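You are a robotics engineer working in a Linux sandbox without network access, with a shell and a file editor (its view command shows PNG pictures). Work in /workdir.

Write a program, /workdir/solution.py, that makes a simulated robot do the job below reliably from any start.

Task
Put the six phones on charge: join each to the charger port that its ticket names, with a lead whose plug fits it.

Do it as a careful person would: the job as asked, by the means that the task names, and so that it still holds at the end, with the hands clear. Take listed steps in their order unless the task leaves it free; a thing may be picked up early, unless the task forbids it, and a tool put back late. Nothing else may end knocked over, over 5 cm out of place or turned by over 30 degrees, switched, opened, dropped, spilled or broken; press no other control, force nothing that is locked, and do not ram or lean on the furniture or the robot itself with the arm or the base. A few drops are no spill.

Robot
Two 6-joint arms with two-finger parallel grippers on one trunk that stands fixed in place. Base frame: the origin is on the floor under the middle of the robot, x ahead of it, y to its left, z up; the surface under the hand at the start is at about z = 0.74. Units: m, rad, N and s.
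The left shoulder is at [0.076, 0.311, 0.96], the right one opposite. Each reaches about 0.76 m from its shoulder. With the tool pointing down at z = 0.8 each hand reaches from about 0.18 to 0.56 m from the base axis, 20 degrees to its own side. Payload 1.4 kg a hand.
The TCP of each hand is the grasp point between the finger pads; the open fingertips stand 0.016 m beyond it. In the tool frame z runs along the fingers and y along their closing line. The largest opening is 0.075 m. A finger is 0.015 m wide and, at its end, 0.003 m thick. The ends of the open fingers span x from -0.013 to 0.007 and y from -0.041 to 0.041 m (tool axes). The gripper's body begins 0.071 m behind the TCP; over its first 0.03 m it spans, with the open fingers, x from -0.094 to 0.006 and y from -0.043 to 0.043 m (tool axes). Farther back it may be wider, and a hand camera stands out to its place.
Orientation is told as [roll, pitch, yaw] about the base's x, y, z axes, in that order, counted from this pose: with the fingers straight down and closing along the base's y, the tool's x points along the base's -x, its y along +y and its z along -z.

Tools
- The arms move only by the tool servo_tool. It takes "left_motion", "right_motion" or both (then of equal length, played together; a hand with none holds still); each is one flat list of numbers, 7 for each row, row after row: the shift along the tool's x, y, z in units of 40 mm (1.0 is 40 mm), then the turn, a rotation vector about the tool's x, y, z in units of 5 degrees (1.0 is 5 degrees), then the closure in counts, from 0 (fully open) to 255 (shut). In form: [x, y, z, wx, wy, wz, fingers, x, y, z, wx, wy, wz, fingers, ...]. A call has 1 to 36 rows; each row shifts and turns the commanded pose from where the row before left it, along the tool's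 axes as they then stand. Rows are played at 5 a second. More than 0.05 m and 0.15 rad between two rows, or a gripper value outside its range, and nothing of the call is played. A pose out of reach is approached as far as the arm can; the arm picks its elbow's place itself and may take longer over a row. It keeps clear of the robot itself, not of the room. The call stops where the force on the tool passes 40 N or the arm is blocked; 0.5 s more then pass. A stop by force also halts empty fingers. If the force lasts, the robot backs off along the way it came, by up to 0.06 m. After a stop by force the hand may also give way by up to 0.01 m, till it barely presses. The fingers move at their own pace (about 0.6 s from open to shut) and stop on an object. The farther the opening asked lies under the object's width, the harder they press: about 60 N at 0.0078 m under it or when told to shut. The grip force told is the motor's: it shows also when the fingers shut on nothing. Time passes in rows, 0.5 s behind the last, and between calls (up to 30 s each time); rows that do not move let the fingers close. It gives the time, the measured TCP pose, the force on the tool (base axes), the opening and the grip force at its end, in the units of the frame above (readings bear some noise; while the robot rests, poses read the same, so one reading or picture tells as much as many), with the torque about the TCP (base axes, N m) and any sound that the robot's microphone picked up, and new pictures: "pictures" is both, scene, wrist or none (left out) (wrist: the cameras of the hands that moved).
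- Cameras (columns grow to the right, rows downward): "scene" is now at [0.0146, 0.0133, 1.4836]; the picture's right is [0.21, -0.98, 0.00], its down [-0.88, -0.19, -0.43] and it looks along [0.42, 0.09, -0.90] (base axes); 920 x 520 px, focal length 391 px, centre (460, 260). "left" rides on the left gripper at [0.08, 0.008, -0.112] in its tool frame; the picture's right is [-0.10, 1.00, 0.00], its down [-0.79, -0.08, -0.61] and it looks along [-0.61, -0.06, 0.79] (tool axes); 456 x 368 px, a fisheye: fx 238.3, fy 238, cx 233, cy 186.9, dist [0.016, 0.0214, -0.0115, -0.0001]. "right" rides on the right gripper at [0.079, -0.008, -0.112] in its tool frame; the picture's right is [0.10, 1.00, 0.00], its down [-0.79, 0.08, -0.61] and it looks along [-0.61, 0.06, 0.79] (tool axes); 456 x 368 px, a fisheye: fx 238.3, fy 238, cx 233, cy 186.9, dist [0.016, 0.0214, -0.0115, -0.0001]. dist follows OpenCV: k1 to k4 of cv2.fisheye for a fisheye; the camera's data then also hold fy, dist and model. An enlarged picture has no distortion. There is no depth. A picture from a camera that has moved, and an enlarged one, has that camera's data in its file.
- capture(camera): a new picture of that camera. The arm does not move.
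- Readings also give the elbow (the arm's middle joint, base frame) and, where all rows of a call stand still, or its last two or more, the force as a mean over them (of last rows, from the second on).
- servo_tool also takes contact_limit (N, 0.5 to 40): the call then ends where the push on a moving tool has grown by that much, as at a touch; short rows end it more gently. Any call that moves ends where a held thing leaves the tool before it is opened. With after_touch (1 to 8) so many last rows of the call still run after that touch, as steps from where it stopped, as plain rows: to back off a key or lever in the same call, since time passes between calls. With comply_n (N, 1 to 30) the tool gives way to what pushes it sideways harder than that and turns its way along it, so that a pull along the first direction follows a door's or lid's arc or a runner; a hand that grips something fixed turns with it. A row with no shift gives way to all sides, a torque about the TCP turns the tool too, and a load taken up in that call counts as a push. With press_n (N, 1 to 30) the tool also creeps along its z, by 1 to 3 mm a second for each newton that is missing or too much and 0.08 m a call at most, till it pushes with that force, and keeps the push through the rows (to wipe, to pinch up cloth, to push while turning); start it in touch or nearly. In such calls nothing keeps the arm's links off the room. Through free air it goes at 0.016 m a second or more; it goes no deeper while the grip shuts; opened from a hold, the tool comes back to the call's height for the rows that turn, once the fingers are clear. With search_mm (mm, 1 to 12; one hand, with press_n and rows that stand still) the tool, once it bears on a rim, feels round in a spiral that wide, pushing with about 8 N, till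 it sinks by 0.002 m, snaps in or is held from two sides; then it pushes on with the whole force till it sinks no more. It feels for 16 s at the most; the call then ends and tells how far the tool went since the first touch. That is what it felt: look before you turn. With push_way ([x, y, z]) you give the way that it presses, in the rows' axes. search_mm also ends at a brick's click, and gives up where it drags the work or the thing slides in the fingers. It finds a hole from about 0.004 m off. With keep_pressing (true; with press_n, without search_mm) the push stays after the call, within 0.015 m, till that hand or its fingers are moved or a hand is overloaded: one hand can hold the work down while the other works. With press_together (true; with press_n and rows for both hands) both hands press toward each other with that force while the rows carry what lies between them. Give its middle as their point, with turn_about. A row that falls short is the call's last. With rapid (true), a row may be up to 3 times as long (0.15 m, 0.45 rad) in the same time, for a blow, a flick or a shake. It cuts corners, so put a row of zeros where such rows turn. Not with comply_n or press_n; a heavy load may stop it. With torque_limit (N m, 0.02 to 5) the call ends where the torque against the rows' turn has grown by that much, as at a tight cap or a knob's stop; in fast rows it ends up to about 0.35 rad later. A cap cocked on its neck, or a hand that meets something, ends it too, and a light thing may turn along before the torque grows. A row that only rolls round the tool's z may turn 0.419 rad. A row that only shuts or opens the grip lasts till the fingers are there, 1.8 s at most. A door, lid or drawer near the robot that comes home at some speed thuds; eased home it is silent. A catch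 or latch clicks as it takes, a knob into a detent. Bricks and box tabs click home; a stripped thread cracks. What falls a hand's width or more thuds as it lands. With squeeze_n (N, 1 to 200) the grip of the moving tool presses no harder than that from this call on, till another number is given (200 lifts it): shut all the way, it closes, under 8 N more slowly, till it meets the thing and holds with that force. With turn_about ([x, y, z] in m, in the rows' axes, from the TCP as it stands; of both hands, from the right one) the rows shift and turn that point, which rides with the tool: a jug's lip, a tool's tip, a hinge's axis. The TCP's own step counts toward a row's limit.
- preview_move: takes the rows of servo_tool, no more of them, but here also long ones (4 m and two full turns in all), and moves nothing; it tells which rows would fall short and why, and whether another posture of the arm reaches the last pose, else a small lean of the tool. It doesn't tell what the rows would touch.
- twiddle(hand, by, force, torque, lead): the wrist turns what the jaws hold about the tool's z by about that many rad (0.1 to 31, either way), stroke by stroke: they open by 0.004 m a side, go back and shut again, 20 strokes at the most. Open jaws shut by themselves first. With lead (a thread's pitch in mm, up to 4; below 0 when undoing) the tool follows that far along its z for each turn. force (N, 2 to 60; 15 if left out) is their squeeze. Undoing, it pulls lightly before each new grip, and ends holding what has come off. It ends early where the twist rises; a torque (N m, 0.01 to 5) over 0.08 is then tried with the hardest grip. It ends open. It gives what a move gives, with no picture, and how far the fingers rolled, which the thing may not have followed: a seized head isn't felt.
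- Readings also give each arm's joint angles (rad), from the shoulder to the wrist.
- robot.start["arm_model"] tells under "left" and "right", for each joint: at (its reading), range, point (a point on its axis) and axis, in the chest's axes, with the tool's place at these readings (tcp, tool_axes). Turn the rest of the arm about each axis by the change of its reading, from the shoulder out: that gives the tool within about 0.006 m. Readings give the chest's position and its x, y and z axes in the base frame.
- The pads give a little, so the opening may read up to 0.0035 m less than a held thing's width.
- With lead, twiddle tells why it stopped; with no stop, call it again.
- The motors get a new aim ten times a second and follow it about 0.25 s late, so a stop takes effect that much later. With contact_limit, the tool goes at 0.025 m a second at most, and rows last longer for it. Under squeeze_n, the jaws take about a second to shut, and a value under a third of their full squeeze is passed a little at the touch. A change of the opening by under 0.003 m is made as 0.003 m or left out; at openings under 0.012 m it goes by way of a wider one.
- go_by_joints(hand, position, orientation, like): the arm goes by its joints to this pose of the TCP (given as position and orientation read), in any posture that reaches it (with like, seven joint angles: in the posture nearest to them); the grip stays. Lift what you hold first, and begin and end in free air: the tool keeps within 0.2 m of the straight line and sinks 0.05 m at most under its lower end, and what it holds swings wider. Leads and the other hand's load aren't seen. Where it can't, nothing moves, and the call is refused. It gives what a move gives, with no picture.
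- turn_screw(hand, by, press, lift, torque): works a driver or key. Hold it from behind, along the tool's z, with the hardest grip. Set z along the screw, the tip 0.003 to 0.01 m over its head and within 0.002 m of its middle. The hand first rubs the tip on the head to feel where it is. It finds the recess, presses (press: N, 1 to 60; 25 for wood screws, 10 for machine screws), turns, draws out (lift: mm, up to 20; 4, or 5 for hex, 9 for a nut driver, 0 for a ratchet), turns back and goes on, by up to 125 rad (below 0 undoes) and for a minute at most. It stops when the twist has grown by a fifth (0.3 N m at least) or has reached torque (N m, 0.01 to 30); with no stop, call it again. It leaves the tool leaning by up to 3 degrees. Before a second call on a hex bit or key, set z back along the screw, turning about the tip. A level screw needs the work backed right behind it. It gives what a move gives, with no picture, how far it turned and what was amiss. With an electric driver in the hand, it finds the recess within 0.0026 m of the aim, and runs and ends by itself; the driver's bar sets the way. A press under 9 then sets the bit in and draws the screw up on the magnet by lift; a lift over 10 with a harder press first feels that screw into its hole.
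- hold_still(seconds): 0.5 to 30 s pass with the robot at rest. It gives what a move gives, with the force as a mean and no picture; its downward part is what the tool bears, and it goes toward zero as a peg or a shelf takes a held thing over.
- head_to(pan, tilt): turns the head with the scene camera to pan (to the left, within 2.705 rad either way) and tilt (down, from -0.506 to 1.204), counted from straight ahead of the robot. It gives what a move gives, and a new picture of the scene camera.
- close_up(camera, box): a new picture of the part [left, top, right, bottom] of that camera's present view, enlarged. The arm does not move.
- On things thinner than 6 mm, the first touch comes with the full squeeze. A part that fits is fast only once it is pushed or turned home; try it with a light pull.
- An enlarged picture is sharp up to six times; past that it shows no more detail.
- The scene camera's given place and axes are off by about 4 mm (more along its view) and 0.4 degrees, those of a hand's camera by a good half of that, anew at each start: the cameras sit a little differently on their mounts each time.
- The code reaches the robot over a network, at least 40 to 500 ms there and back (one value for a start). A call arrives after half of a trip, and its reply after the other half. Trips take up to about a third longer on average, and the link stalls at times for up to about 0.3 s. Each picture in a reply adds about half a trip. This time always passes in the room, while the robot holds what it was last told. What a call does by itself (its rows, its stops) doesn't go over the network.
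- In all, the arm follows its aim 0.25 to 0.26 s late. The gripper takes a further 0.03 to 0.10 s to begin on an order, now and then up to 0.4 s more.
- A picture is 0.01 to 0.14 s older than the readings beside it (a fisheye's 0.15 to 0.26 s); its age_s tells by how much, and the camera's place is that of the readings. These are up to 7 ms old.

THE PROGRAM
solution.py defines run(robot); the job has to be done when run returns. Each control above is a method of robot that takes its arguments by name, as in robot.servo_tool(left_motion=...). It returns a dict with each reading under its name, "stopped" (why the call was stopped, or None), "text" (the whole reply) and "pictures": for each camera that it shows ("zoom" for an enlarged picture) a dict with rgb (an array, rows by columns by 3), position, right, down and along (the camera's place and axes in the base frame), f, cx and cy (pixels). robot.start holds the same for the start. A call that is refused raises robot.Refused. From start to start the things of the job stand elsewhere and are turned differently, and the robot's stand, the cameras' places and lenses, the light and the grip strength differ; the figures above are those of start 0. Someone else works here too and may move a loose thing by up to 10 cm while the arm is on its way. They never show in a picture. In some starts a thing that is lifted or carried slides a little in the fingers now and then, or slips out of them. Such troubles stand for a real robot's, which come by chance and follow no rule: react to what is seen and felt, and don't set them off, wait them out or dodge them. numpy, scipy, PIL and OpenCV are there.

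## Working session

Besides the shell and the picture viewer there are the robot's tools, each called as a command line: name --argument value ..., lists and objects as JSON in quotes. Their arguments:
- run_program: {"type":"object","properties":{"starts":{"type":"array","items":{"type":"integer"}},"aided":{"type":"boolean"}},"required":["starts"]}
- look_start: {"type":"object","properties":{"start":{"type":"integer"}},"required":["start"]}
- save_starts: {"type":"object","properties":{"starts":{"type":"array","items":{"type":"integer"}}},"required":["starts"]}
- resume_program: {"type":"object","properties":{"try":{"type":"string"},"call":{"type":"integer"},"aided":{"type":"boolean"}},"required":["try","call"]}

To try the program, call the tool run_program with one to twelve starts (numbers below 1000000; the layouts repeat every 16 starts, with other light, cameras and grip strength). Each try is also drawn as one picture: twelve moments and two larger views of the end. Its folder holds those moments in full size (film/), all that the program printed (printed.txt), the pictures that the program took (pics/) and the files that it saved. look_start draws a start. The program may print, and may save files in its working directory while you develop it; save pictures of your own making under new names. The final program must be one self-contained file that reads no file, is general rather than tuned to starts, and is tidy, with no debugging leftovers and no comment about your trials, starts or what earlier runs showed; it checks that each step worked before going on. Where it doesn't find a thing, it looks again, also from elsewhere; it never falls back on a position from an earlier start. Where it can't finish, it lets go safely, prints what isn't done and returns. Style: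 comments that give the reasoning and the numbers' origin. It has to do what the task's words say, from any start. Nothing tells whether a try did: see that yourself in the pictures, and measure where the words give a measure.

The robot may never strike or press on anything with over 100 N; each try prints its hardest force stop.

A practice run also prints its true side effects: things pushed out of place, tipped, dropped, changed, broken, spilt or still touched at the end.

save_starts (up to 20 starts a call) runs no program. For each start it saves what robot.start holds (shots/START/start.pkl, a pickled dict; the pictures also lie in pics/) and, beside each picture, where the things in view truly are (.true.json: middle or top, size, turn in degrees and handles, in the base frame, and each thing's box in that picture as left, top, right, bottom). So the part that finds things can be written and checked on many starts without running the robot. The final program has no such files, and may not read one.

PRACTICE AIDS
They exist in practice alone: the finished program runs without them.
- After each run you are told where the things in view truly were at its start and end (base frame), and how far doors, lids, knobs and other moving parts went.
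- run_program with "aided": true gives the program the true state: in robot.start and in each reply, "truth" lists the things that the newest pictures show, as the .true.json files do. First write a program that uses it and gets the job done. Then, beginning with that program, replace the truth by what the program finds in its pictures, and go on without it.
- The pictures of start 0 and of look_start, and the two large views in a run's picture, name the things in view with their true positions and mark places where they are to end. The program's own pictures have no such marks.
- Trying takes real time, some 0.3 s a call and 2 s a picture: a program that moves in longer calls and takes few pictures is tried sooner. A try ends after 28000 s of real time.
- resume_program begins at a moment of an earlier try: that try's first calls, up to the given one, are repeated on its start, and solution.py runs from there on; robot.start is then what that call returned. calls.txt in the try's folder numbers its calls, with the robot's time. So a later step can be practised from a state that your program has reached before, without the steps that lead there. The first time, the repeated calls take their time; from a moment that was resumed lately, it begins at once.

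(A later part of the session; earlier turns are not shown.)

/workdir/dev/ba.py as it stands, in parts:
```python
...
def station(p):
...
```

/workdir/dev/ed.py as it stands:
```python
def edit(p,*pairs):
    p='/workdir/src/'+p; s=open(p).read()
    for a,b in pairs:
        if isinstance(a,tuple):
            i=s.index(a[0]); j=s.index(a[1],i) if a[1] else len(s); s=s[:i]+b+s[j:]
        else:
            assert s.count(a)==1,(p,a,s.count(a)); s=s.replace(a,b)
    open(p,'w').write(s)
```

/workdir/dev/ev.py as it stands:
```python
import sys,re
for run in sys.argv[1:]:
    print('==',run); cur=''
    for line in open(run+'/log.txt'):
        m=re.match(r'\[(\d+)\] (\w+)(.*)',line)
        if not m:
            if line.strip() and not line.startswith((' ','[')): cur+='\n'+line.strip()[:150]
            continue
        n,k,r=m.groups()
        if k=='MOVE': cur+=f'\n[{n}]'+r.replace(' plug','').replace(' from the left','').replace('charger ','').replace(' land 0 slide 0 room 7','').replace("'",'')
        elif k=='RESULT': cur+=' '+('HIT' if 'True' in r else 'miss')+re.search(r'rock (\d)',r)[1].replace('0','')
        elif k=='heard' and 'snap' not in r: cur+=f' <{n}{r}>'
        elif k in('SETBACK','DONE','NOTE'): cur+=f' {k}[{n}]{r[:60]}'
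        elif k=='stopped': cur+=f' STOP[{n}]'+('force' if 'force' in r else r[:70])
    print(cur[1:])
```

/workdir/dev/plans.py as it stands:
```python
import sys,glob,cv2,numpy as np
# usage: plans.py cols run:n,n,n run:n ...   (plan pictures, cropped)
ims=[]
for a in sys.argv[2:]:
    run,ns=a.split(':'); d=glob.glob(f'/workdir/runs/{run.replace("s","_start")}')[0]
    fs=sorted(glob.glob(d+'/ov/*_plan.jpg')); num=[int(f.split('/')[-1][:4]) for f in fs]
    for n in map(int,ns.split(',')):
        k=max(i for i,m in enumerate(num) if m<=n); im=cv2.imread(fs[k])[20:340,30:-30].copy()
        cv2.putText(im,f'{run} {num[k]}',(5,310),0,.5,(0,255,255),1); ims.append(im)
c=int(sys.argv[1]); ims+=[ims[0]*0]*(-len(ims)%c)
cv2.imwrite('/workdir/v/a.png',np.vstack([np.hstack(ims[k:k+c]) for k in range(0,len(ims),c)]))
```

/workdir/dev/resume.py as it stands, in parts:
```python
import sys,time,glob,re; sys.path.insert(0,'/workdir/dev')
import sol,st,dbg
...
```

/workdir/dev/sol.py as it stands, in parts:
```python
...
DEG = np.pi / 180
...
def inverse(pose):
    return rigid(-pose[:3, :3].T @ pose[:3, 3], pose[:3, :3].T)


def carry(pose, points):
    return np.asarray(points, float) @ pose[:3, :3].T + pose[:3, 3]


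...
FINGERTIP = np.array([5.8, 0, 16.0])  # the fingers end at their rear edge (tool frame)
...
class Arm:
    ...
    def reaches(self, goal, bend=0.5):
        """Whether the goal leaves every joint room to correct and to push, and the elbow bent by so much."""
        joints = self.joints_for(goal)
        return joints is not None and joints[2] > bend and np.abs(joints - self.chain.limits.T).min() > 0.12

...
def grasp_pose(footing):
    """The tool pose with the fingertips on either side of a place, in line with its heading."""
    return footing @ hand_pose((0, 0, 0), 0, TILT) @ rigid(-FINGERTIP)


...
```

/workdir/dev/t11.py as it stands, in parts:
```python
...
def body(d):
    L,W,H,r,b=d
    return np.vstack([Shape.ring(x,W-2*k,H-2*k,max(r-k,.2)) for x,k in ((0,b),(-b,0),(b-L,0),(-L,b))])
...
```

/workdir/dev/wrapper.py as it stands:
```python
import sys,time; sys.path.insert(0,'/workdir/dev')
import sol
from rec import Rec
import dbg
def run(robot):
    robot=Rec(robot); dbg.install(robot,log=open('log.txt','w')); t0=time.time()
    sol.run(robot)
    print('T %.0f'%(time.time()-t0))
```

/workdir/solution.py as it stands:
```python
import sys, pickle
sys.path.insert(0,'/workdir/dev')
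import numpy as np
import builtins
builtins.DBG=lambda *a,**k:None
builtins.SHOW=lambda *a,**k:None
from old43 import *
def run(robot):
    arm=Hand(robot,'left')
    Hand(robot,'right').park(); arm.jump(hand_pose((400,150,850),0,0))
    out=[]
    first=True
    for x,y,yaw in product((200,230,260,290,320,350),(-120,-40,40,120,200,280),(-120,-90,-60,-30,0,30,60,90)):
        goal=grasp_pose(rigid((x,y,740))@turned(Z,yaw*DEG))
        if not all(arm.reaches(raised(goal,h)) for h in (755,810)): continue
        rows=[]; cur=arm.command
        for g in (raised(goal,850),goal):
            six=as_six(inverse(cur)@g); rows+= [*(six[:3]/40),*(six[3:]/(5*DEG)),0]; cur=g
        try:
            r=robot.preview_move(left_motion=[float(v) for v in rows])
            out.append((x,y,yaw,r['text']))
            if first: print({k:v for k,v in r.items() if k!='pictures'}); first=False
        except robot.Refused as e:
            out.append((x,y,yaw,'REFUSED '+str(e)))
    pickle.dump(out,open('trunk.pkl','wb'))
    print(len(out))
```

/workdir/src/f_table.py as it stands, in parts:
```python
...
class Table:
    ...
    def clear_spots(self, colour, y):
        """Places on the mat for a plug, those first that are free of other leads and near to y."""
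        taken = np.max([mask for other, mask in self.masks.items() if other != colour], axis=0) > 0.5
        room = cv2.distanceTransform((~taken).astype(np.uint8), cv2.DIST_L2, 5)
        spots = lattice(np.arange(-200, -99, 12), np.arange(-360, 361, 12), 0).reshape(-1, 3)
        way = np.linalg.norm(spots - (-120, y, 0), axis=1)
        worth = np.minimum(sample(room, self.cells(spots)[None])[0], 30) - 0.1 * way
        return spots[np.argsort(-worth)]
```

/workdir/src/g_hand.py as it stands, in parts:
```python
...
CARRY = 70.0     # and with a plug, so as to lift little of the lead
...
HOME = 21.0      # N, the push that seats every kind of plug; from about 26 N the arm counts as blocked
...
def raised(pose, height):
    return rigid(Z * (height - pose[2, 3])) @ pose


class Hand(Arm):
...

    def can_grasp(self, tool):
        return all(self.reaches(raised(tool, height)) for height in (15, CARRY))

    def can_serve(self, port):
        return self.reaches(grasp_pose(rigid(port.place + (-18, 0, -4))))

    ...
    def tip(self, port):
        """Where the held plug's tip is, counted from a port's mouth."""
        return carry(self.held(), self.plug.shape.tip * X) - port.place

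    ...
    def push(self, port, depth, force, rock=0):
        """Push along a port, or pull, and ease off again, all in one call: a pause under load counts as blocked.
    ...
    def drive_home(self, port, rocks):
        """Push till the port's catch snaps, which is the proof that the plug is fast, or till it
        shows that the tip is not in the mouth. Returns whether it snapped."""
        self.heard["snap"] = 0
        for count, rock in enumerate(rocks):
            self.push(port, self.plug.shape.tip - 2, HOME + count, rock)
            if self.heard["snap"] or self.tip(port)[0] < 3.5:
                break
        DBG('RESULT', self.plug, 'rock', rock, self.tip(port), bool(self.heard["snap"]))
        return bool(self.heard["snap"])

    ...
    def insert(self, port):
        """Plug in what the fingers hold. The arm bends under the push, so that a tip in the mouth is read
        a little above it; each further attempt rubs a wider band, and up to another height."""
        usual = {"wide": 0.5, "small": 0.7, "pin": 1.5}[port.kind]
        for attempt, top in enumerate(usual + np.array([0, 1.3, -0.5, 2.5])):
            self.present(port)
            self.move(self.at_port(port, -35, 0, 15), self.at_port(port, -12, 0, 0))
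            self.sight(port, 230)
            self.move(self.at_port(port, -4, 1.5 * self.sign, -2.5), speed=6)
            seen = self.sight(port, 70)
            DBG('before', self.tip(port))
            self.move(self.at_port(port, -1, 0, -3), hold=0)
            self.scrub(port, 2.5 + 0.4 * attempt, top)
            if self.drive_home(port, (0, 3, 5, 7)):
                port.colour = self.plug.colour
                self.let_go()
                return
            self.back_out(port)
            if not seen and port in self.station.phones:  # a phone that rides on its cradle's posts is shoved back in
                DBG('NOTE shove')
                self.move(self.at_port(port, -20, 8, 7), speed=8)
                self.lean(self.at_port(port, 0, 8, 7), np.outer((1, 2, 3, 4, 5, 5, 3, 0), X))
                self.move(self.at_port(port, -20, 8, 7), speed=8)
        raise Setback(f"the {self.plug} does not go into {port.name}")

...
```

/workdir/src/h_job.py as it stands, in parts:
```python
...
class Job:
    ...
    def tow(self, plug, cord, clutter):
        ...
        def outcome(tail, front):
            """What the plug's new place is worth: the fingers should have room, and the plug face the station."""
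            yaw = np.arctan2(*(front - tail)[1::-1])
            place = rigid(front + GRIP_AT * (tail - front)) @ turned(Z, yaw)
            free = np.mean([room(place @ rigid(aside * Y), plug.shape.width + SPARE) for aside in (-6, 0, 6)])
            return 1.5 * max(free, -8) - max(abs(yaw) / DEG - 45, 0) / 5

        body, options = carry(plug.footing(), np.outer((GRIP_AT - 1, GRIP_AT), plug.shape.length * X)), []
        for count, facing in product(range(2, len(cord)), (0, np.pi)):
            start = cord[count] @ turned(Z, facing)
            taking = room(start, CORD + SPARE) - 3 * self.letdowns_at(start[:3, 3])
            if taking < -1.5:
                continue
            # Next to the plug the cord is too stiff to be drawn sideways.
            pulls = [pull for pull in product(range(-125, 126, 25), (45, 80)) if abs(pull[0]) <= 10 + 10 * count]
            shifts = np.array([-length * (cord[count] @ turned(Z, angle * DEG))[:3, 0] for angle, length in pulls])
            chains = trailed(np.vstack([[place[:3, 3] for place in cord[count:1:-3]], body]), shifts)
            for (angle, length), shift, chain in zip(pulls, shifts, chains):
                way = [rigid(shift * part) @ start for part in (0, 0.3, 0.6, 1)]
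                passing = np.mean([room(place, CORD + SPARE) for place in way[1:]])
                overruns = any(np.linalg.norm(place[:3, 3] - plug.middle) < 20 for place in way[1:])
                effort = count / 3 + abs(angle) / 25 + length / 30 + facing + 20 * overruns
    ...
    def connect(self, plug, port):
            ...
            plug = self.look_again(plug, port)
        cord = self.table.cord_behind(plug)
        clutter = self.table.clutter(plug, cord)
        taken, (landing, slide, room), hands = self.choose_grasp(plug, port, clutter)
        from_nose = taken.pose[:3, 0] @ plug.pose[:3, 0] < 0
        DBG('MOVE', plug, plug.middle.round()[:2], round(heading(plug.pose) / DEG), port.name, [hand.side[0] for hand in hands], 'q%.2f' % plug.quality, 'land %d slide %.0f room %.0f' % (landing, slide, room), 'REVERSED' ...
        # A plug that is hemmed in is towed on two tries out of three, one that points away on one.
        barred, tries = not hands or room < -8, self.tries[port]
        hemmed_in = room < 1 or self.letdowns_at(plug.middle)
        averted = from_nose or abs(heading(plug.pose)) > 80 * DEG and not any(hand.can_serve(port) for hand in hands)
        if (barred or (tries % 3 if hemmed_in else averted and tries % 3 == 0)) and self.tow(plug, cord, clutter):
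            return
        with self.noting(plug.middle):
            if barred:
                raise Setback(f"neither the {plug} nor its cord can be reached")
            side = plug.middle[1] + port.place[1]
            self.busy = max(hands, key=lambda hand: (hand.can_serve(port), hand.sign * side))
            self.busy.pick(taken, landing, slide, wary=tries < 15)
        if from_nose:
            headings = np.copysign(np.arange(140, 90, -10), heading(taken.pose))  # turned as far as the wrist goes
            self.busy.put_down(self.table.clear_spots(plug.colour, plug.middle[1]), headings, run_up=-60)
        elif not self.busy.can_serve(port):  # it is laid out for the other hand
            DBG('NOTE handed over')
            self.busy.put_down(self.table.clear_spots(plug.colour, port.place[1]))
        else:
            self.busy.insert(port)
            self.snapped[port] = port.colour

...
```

View /workdir/v/a.png

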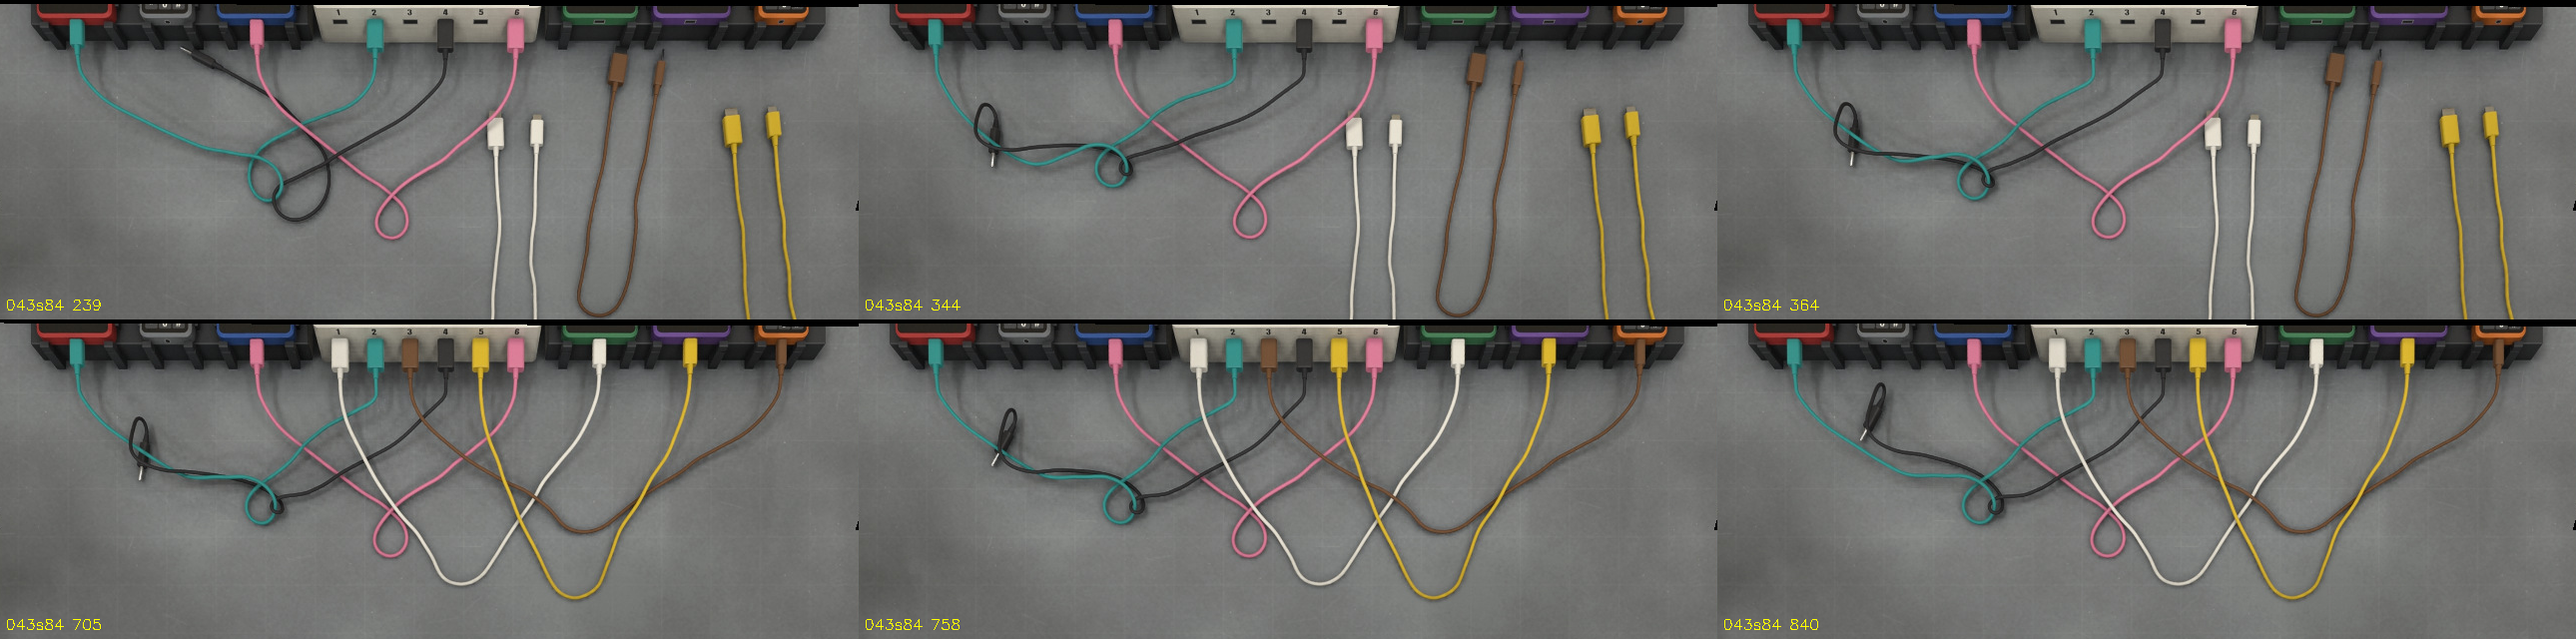

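```bash
cd /workdir; cp -r src src_043; cat > /tmp/e1.py <<'EOF'
import sys; sys.path.insert(0,'/workdir/dev')
from ed import edit
edit('g_hand.py',
('''    def can_grasp(self, tool):
        return all(self.reaches(raised(tool, height)) for height in (15, CARRY))
''','''    def can_grasp(self, tool):
        """Low over the table the robot's own body is in the way; the limits are those that preview_move tells."""
        camera, fingers = carry(inverse(self.foot) @ tool, [self.mount[:3, 3], FINGERTIP])[:, 0]
        return camera > 190 and fingers > 245 and all(self.reaches(raised(tool, height)) for height in (15, CARRY))
'''),
('''        for count, rock in enumerate(rocks):
            self.push(port, self.plug.shape.tip - 2, HOME + count, rock)
''','''        for count, rock in enumerate(rocks):
            if np.abs(self.tip(port)[1:]).max() > 8:  # it has slid off; a tip in the mouth is read within 6.5 mm
                break
            self.push(port, self.plug.shape.tip - 2, HOME + count, rock)
'''),
('np.array([0, 1.3, -0.5, 2.5])','np.array([0, 1.3, -0.5])'),
)
edit('f_table.py',('np.arange(-200, -99, 12)','np.arange(-184, -99, 12)'))
edit('h_job.py',
('''            """What the plug's new place is worth: the fingers should have room, and the plug face the station."""''',
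 '''            """What the plug's new place is worth: the fingers should have room,
            and the plug should face the station and stay well ahead of the robot's body."""'''),
('''            return 1.5 * max(free, -8) - max(abs(yaw) / DEG - 45, 0) / 5
''','''            return 1.5 * max(free, -8) - max(abs(yaw) / DEG - 45, 0) / 5 - max(-170 - place[0, 3], 0) / 3
'''),
('hemmed_in = room < 1 or','hemmed_in = room < -0.5 or'),
('''        elif not self.busy.can_serve(port):  # it is laid out for the other hand
''','''        elif not self.busy.can_serve(port) or plug.kind == "pin" and taken.hold[0, 3] < -3:
            # It is laid out for the other hand, or for a better hold: a slim plug held by its tail tips under the push.
'''),
)
EOF
python3 /tmp/e1.py && python3 dev/build.py; cat dev/resume.py; cat dev/resume.txt; ls dev/states | grep -E "043s8[47]" | tr '\n' ' '
```

```text
import sys,time,glob,re; sys.path.insert(0,'/workdir/dev')
import sol,st,dbg
from rec import Rec
def run(robot):
    t=robot.start['time']; names=open('/workdir/dev/resume.txt').read().split()
    def when(name):
        run,n=name.split('_')
        return next(float(l.split()[1]) for l in open('/workdir/runs/%s/calls.txt'%run.replace('s','_start')) if l.split()[:1]==[n])
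    name=min(names,key=lambda name:abs(when(name)-t)); print(name,t,when(name))
    robot=Rec(robot); dbg.install(robot,log=open('log.txt','w')); job=st.load(name,robot); job.tries.clear(); job.letdowns.clear()
    job.work(); sol.DBG('DONE',len(job.head.station.filled()))
036s55_231 036s62_494 036s55_553 035s37_211 035s41_256 035s41_651 035s37_168
043s84_1016.pkl 043s84_1047.pkl 043s84_1084.pkl 043s84_1109.pkl 043s84_117.pkl 043s84_155.pkl 043s84_195.pkl 043s84_235.pkl 043s84_340.pkl 043s84_360.pkl 043s84_394.pkl 043s84_425.pkl 043s84_43.pkl 043s84_441.pkl 043s84_470.pkl 043s84_507.pkl 043s84_544.pkl 043s84_585.pkl 043s84_626.pkl 043s84_660.pkl 043s84_701.pkl 043s84_721.pkl 043s84_754.pkl 043s84_776.pkl 043s84_78.pkl 043s84_814.pkl 043s84_836.pkl 043s84_856.pkl 043s84_881.pkl 043s84_915.pkl 043s84_953.pkl 043s84_982.pkl 043s84_devs.pkl 043s84_faces.pkl 043s84_steps.pkl 043s87_1029.pkl 043s87_1062.pkl 043s87_1089.pkl 043s87_1114.pkl 043s87_113.pkl 043s87_1147.pkl 043s87_1174.pkl 043s87_1205.pkl 043s87_1232.pkl 043s87_1261.pkl 043s87_1292.pkl 043s87_1319.pkl 043s87_1348.pkl 043s87_1375.pkl 043s87_1402.pkl 043s87_1429.pkl 043s87_1456.pkl 043s87_153.pkl 043s87_188.pkl 043s87_227.pkl 043s87_247.pkl 043s87_262.pkl 043s87_298.pkl 043s87_314.pkl 043s87_330.pkl 043s87_346.pkl 043s87_355.pkl 043s87_364.pkl 043s87_379.pkl 043s87_388.pkl 043s87_413.pkl 043s87_429.pkl 043s87_43.pkl 043s87_445.pkl 043s87_482.pkl 043s87_512.pkl 043s87_548.pkl 043s87_589.pkl 043s87_625.pkl 043s87_650.pkl 043s87_677.pkl 043s87_711.pkl 043s87_738.pkl 043s87_763.pkl 043s87_77.pkl 043s87_788.pkl 043s87_813.pkl 043s87_838.pkl 043s87_871.pkl 043s87_905.pkl 043s87_914.pkl 043s87_929.pkl 043s87_938.pkl 043s87_962.pkl 043s87_986.pkl 043s87_995.pkl 043s87_devs.pkl 043s87_faces.pkl 043s87_steps.pkl 
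```

```bash
cd /workdir; cp dev/resume.py solution.py; echo "043s87_346 043s87_298 043s84_235 043s84_701" > dev/resume.txt; cat dev/st.py
```

```text
"""Load a saved job state into the current module."""
import sys,pickle; sys.path.insert(0,'/workdir/dev')
import sol, numpy as np
def load(name,robot=None):
    class U(pickle.Unpickler):
        def find_class(s,m,n): return super().find_class('sol' if m.startswith('old') else m,n)
        def persistent_load(s,i): return robot if i=='robot' else None
    job=U(open(f'/workdir/dev/states/{name}.pkl','rb')).load()
    if not hasattr(job,'looped'): job.looped={c:ends[0].place[1]>0 for c,ends in job.leads.items()}
    job.__dict__.setdefault('nudges',sol.Counter())
    for h in job.hands: h.__dict__.setdefault('leaning',1)
    return job
def seen(name):
    """The job with the table as the next look showed it."""
    import rec
    run,n=name.split('_'); R=rec.Replay('/workdir/runs/'+run.replace('s','_start')); R.n=int(n)
    job=load(name,R); job.look(); job.check_ports(); return job
```

resume_program --try "043_start87" --call 346

```text
start 87: the program ran to its end; ended at 1919 s after 1163 calls; force stops 0; side effects: none; picture: runs/047_start87/film.png
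truly, at the start (base frame, m): white lead middle [0.324, 0.064, 0.744]; white wide plug middle [0.455, 0.006, 0.744], turned -122.0 degrees; white small plug middle [0.433, -0.029, 0.744], turned -123.0 degrees; black lead middle [0.297, 0.249, 0.742]; black wide plug middle [0.414, 0.332, 0.744], turned -63.0 degrees; black pin plug middle [0.437, 0.297, 0.744], turned -63.0 degrees; yellow lead middle [0.317, -0.173, 0.743]; yellow wide plug middle [0.458, -0.207, 0.744], turned -112.0 degrees; yellow small plug middle [0.437, -0.247, 0.744], turned -108.0 degrees; teal lead middle [0.367, 0.109, 0.743]; teal wide plug middle [0.487, 0.187, 0.744], turned -67.0 degrees; teal small plug middle [0.505, 0.15, 0.744], turned -67.0 degrees; pink lead middle [0.311, 0.1, 0.745]; pink wide plug middle [0.447, 0.146, 0.744], turned -79.0 degrees; pink small plug middle [0.454, 0.104, 0.744], turned -78.0 degrees; brown lead middle [0.304, -0.196, 0.743]
truly, at the end (base frame, m): white lead middle [0.458, -0.005, 0.754]; white wide plug middle [0.487, -0.005, 0.747], turned 126.0 degrees; white small plug middle [0.531, -0.145, 0.772], turned -94.0 degrees; black lead middle [0.426, 0.134, 0.751]; black wide plug middle [0.53, 0.003, 0.771], turned -89.0 degrees; black pin plug middle [0.535, 0.272, 0.772], turned -90.0 degrees; yellow lead middle [0.429, -0.156, 0.75]; yellow wide plug middle [0.53, -0.031, 0.771], turned -90.0 degrees; yellow small plug middle [0.531, -0.234, 0.772], turned -90.0 degrees; teal lead middle [0.458, 0.178, 0.76]; teal wide plug middle [0.53, 0.071, 0.772], turned -90.0 degrees; teal small plug middle [0.531, 0.359, 0.772], turned -85.0 degrees; pink lead middle [0.467, 0.075, 0.759]; pink wide plug middle [0.53, -0.065, 0.772], turned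 -90.0 degrees; pink small plug middle [0.531, 0.186, 0.772], turned -89.0 degrees; brown lead middle [0.451, -0.14, 0.757]
043s87_346 494.0 494.0
```

```bash
cd /workdir; python3 dev/ev.py runs/047_start87 | cut -c1-240 | head -40
```

```text
== runs/047_start87
[4] white small [-337.   78.] 94 phone 4 [] q0.71 land 9 slide 6 room 7   SETBACK[4] neither the white small plug nor its cord can be reached
[8] white wide [-332.   51.] -85 port 1 [] q1.14 land -39 slide 60 room 7   SETBACK[8] neither the white wide plug nor its cord can be reached
[12] white wide [-332.   51.] -86 port 1 [] q1.00 land -39 slide 60 room 7   SETBACK[12] neither the white wide plug nor its cord can be reached NOTE[25] again left (array([-331.,   51.]), -87, 0.91) (array([-331.
[25] white wide [-331.   49.] -87 port 1 [] q1.08 land 21 slide 0 room 7   SETBACK[25] neither the white wide plug nor its cord can be reached NOTE[41] again left (array([-331.,   51.]), -85, 0.77) (array([-332. NOTE[50] again right (array(
[50] white wide [-333.   58.] -83 port 1 [] q1.00 land -15 slide 9 room 7   SETBACK[50] neither the white wide plug nor its cord can be reached NOTE[66] again left (array([-331.,   51.]), -87, 0.66) (array([-332. NOTE[75] again right (array
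[75] white wide [-333.   57.] -84 port 1 [] q0.89 land -15 slide 9 room 7   SETBACK[75] neither the white wide plug nor its cord can be reached NOTE[91] again right (array([-337.,   90.]), 84, 0.61) (array([-331. NOTE[100] again left (array
[100] white small [-331.   43.] -94 phone 4 [] q0.72 land 18 slide 0 room 7   SETBACK[100] neither the white small plug nor its cord can be reached NOTE[116] again right (array([-325.,  117.]), -127, 0.57) (array([-33 NOTE[125] again left (
[125] white small [-325.  116.] -127 phone 4 [] q0.63 land 0 slide 6 room 7   NOTE[125] tow left [-191.  148.] [ 48. -64.] -52 NOTE[132] tow grip 3.1 6.7
[141] brown wide [ -24. -103.] 84 port 3 [r] q1.48 land 0 slide 16 room -18  HOLD5/-12 NOTE[141] tow right [ -32. -164.] [-60. -53.] 10 NOTE[148] tow grip 3.1 4.7
[157] brown wide [-70. -82.] 93 port 3 [r] q1.08 land -3 slide 37 room -2   NOTE[157] tow right [ -64. -128.] [-73. -33.] 0 NOTE[164] tow grip 2.7 5.2 SETBACK[166] the arm was held back
[173] pink wide [-62. 131.] -55 port 6 [l] q1.42 land -9 slide 9 room 5   STOP[189]: stopped in row 6 (left hand): the held thing left the tool; the comm SETBACK[193] the arm was stopped
[200] brown wide [-126. -104.] 118 port 3 [r] q1.31 land 0 slide 15 room 7   HIT
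[235] pink wide [-57. 132.] -51 port 6 [l] q1.36 land -21 slide 0 room 7   NOTE[235] tow left [-74. 152.] [-29.  35.] 17 STOP[242]: stopped in row 2 (left hand): the held thing left the tool; the comm NOTE[242] tow grip 2.3 2.2
[251] pink wide [-84. 165.] -48 port 6 [l] q1.50   HIT
[287] pink small [-61.  72.] 8 phone 3 [l, r] q1.50 land 6 slide 0 room 4   HIT
[330] black wide [-130.  313.] 15 port 4 [l] q1.47   HIT
[370] white small [-334.   64.] -144 phone 4 [] q1.11 land -24 slide 0 room -0   SETBACK[370] neither the white small plug nor its cord can be reached NOTE[383] again right (array([-334.,   64.]), -144, 0.98) (array([-33 NOTE[392] again lef
[392] white small [-334.   64.] -144 phone 4 [] q0.98 land -24 slide 0 room -0   SETBACK[392] neither the white small plug nor its cord can be reached NOTE[408] again right (array([-334.,   64.]), -144, 0.86) (array([-33 NOTE[417] again lef
[417] white small [-335.   64.] -145 phone 4 [] q0.87 land -24 slide 0 room -0   SETBACK[417] neither the white small plug nor its cord can be reached NOTE[433] again left (array([-326.,   48.]), -145, 0.74) (array([-327 NOTE[442] again rig
[442] white wide [-326.   48.] -145 port 1 [] q0.74 land 21 slide 0 room -0   SETBACK[442] neither the white wide plug nor its cord can be reached NOTE[458] again right (array([-334.,   64.]), -144, 0.74) (array([-33 NOTE[467] again left (a
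[467] white small [-334.   64.] -144 phone 4 [] q0.74 land -24 slide 0 room -0   SETBACK[467] neither the white small plug nor its cord can be reached NOTE[483] again right (array([-334.,   64.]), -144, 0.62) (array([-11 NOTE[492] again lef
[492] white small [-116.  179.] 115 phone 4 [l] q0.70 land -6 slide 16 room -1  HOLD0/-28 NOTE[492] tow left [-138.  134.] [-58. -55.] -10 NOTE[499] tow grip 2.7 7.2 SETBACK[501] the arm was held back
[508] pink small reseat phone 3 [left] STOP[517]: stopped in row 12 (left hand): the arm was blocked; the commanded po miss3 NOTE[536] again right (array([-340.,   36.]), -156, 0.76) (array([-31 NOTE[545] again left (array([-340.,   36.]), 
[545] white small [-341.   36.] -158 phone 4 [] q1.05 land 15 slide 0 room 7   NOTE[545] tow left [-217.   78.] [ 79. -12.] -57 NOTE[552] tow grip 3.1 7.0
[561] white small [-262.   52.] -169 phone 4 [l] q1.19 land 0 slide 6 room -2  HOLD0/28 NOTE[561] tow right [-230.   59.] [ 67. -43.] -29 SETBACK[563] the arm was held back
[570] white small [-262.   52.] -169 phone 4 [l] q1.18 land 0 slide 6 room -2  HOLD0/28 NOTE[570] tow left [-211.   65.] [-3. 80.] -32 STOP[577]: stopped in row 1 (left hand): the held thing left the tool; the comm NOTE[577] tow grip 2.3 0.
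[585] white small [-265.   64.] -175 phone 4 [l] q1.31 land -3 slide 5 room 7  HOLD0/28 NOTE[585] tow left [-221.   67.] [14. 79.] -27 NOTE[592] tow grip 2.3 2.1
[601] white wide [-274.   31.] -159 port 1 [l] q1.37  HOLD0/14 SETBACK[618] the white wide plug sits badly in the fingers
[629] white wide [-135.   36.] 4 port 1 [l, r] q1.22   SETBACK[645] the white wide plug is on its side or has slipped
[656] white wide [-125.   -2.] 0 port 1 [l, r] q1.25 land 0 slide 2 room 7   SETBACK[672] the white wide plug is on its side or has slipped NOTE[692] again left (array([-268.,  115.]), 176, 0.81) (array([-274. NOTE[701] again right (array([
[701] white wide [-129.   38.] 4 port 1 [l, r] q1.28   NOTE[708] propped 8.1 SETBACK[716] the white wide plug is on its side or has slipped NOTE[736] again left (array([-268.,  115.]), 177, 0.81) (array([-269. NOTE[745] again right (array([
[745] white wide [-182.   45.] -11 port 1 [l, r] q1.37   SETBACK[761] the white wide plug is on its side or has slipped NOTE[781] again left (array([-133.,   29.]), -4, 0.81) (array([-275., NOTE[790] again right (array([-133.,   29.]), -4, 
[790] white wide [-274.  120.] -178 port 1 [] q1.27   NOTE[790] tow left [-221.  115.] [ 12. -79.] -24 NOTE[797] tow grip 2.7 6.7 NOTE[815] again right (array([-130.,   31.]), -1, 0.93) (array([-264.
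[815] white small [-264.   38.] -167 phone 4 [l] q1.46  HOLD0/14 NOTE[829] handed over NOTE[850] again left (array([-131.,   11.]), 45, 0.88) (array([-131.,
[850] white wide [-131.    5.] 50 port 1 [l, r] q1.35 land -3 slide 0 room 7   NOTE[859] propped 6.7 SETBACK[867] the white wide plug is on its side or has slipped NOTE[887] again left (array([-180.,   55.]), 8, 0.93) (array([-181., 
[887] white wide [-181.   53.] 10 port 1 [l, r] q1.49   NOTE[894] propped 3.1 SETBACK[902] the white wide plug is on its side or has slipped NOTE[922] again left (array([-156.,  -88.]), -61, 0.83) (array([-169.
[922] white wide [-169.    4.] -3 port 1 [l, r] q1.25 land 0 slide 6 room 7   SETBACK[937] the white wide plug is on its side or has slipped
[948] white small [-157.  -88.] -61 phone 4 [l, r] q1.48   HIT NOTE[999] again left (array([-64., -26.]), 49, 0.45) (array([-68., -3 NOTE[1008] again right
[1008] white wide [-64. -26.] 49 port 1 [l, r] q0.45 land 0 slide 35 room -2  HOLD0/-14 NOTE[1008] tow right [-90. -47.] [-43. -14.] 20 STOP[1015]: stopped in row 2 (right hand): the held thing left the tool; the com NOTE[1015] tow grip 1.2
```

```bash
cd /workdir; python3 dev/plans.py 3 047s87:370,545,601,629,656,701,850,922,1008
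```

```text
(no output)
```

View /workdir/v/a.png

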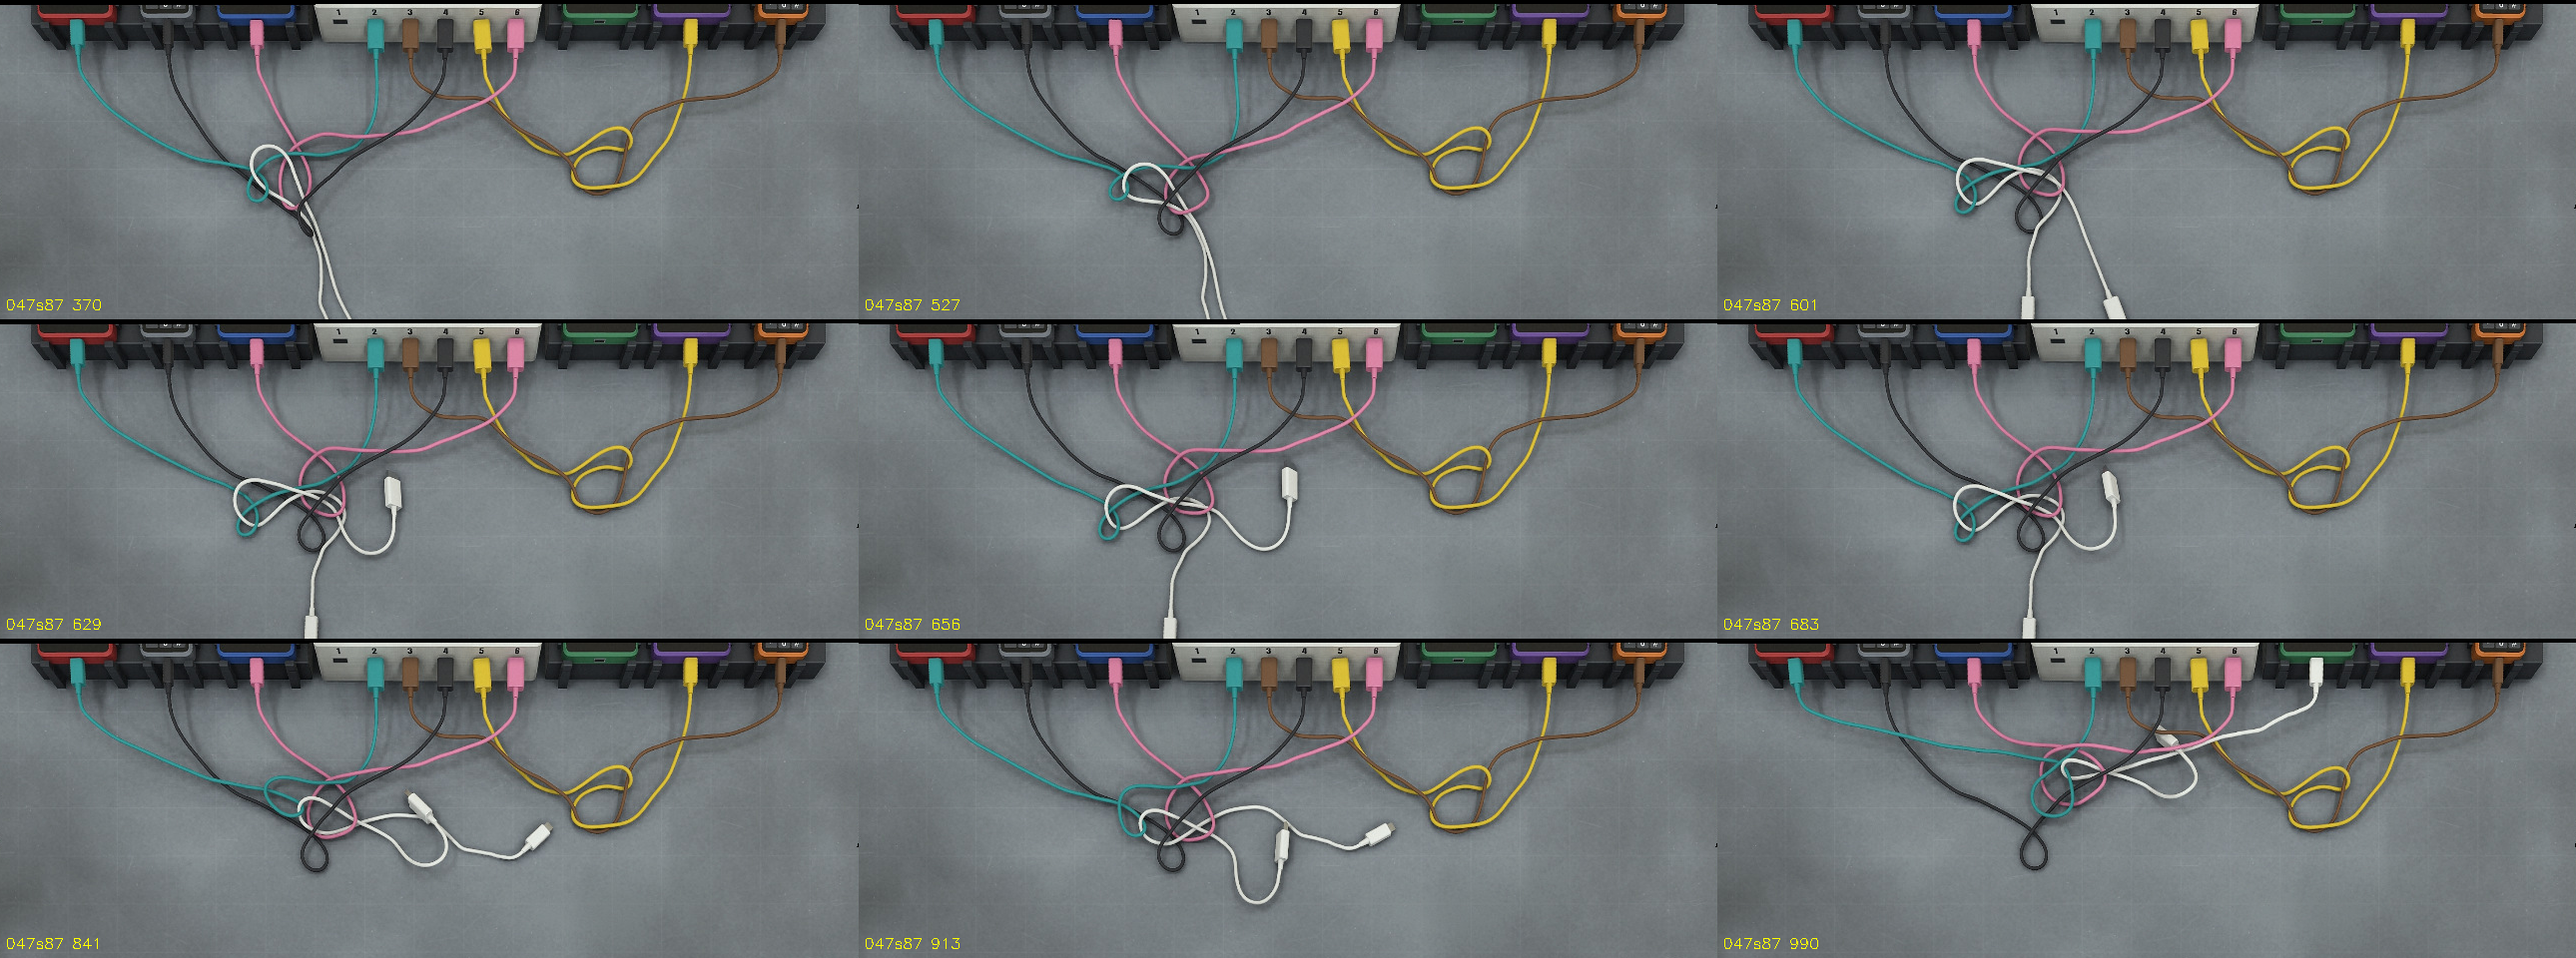

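```bash
cd /workdir; for f in runs/03[56]_*/log.txt runs/04[23]_*/log.txt; do case $f in *043_start87*|*043_start84*) continue;; esac; grep -h SETBACK $f | sed -E 's/^\[[0-9]+\] //; s/(black|white|teal|pink|brown|yellow) //; s/(charger port|phone) [0-9].*//' | sort | uniq -c | awk -v f=${f:5:11} '{n=$1; $1=""; $2=""; print $0 "|" f ":" n}'; done | awk -F'|' '{a[$1]=a[$1] " " $2} END {for (k in a) print k ":" a[k]}' | sed 's/_start/s/g' | sort
```

```text
  a cord is caught on the small plug: 043s79:1
  a cord is caught on the wide plug: 036s62:1
  neither the small plug nor its cord can be reached: 035s39:1
  neither the wide plug nor its cord can be reached: 036s55:20
  out of reach: 035s39:1
  the arm was held back: 043s92:1
  the arm was stopped: 042s76:1 043s83:2
  the fingers closed on something else than the pin plug: 035s33:1 035s39:2 036s55:1 042s71:1
  the fingers closed on something else than the small plug: 042s71:1 043s77:1
  the fingers closed on something else than the wide plug: 035s39:1
  the fingers did not close on one cord: 042s67:1 042s69:1 042s71:1
  the pin plug does not go into: 035s39:1
  the pin plug is not where it was seen: 035s33:2
  the pin plug sits badly in the fingers: 035s39:1 035s41:1
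  the small plug does not go into: 035s37:1
  the small plug is not where it was seen: 035s37:3
  the wide plug is not where it was seen: 035s39:1 035s41:9
  the wide plug is on its side or has slipped: 035s33:1 035s41:3
  the wide plug sits badly in the fingers: 035s41:1 036s60:2
```

```bash
cd /workdir; cat > /tmp/e1.py <<'EOF'
import sys; sys.path.insert(0,'/workdir/dev')
from ed import edit
edit('h_job.py',
('''            if taking < -1.5:
                continue
''','''            if taking < -1.5 or not any(hand.can_grasp(grasp_pose(start)) for hand in self.hands):
                continue
'''),
)
EOF
python3 /tmp/e1.py && python3 dev/build.py; cp dev/wrapper.py solution.py; du -sh runs dev/states; rm -rf runs/03[0-3]_* runs/044_* runs/045_*
```

```text
11G	runs
820M	dev/states
```

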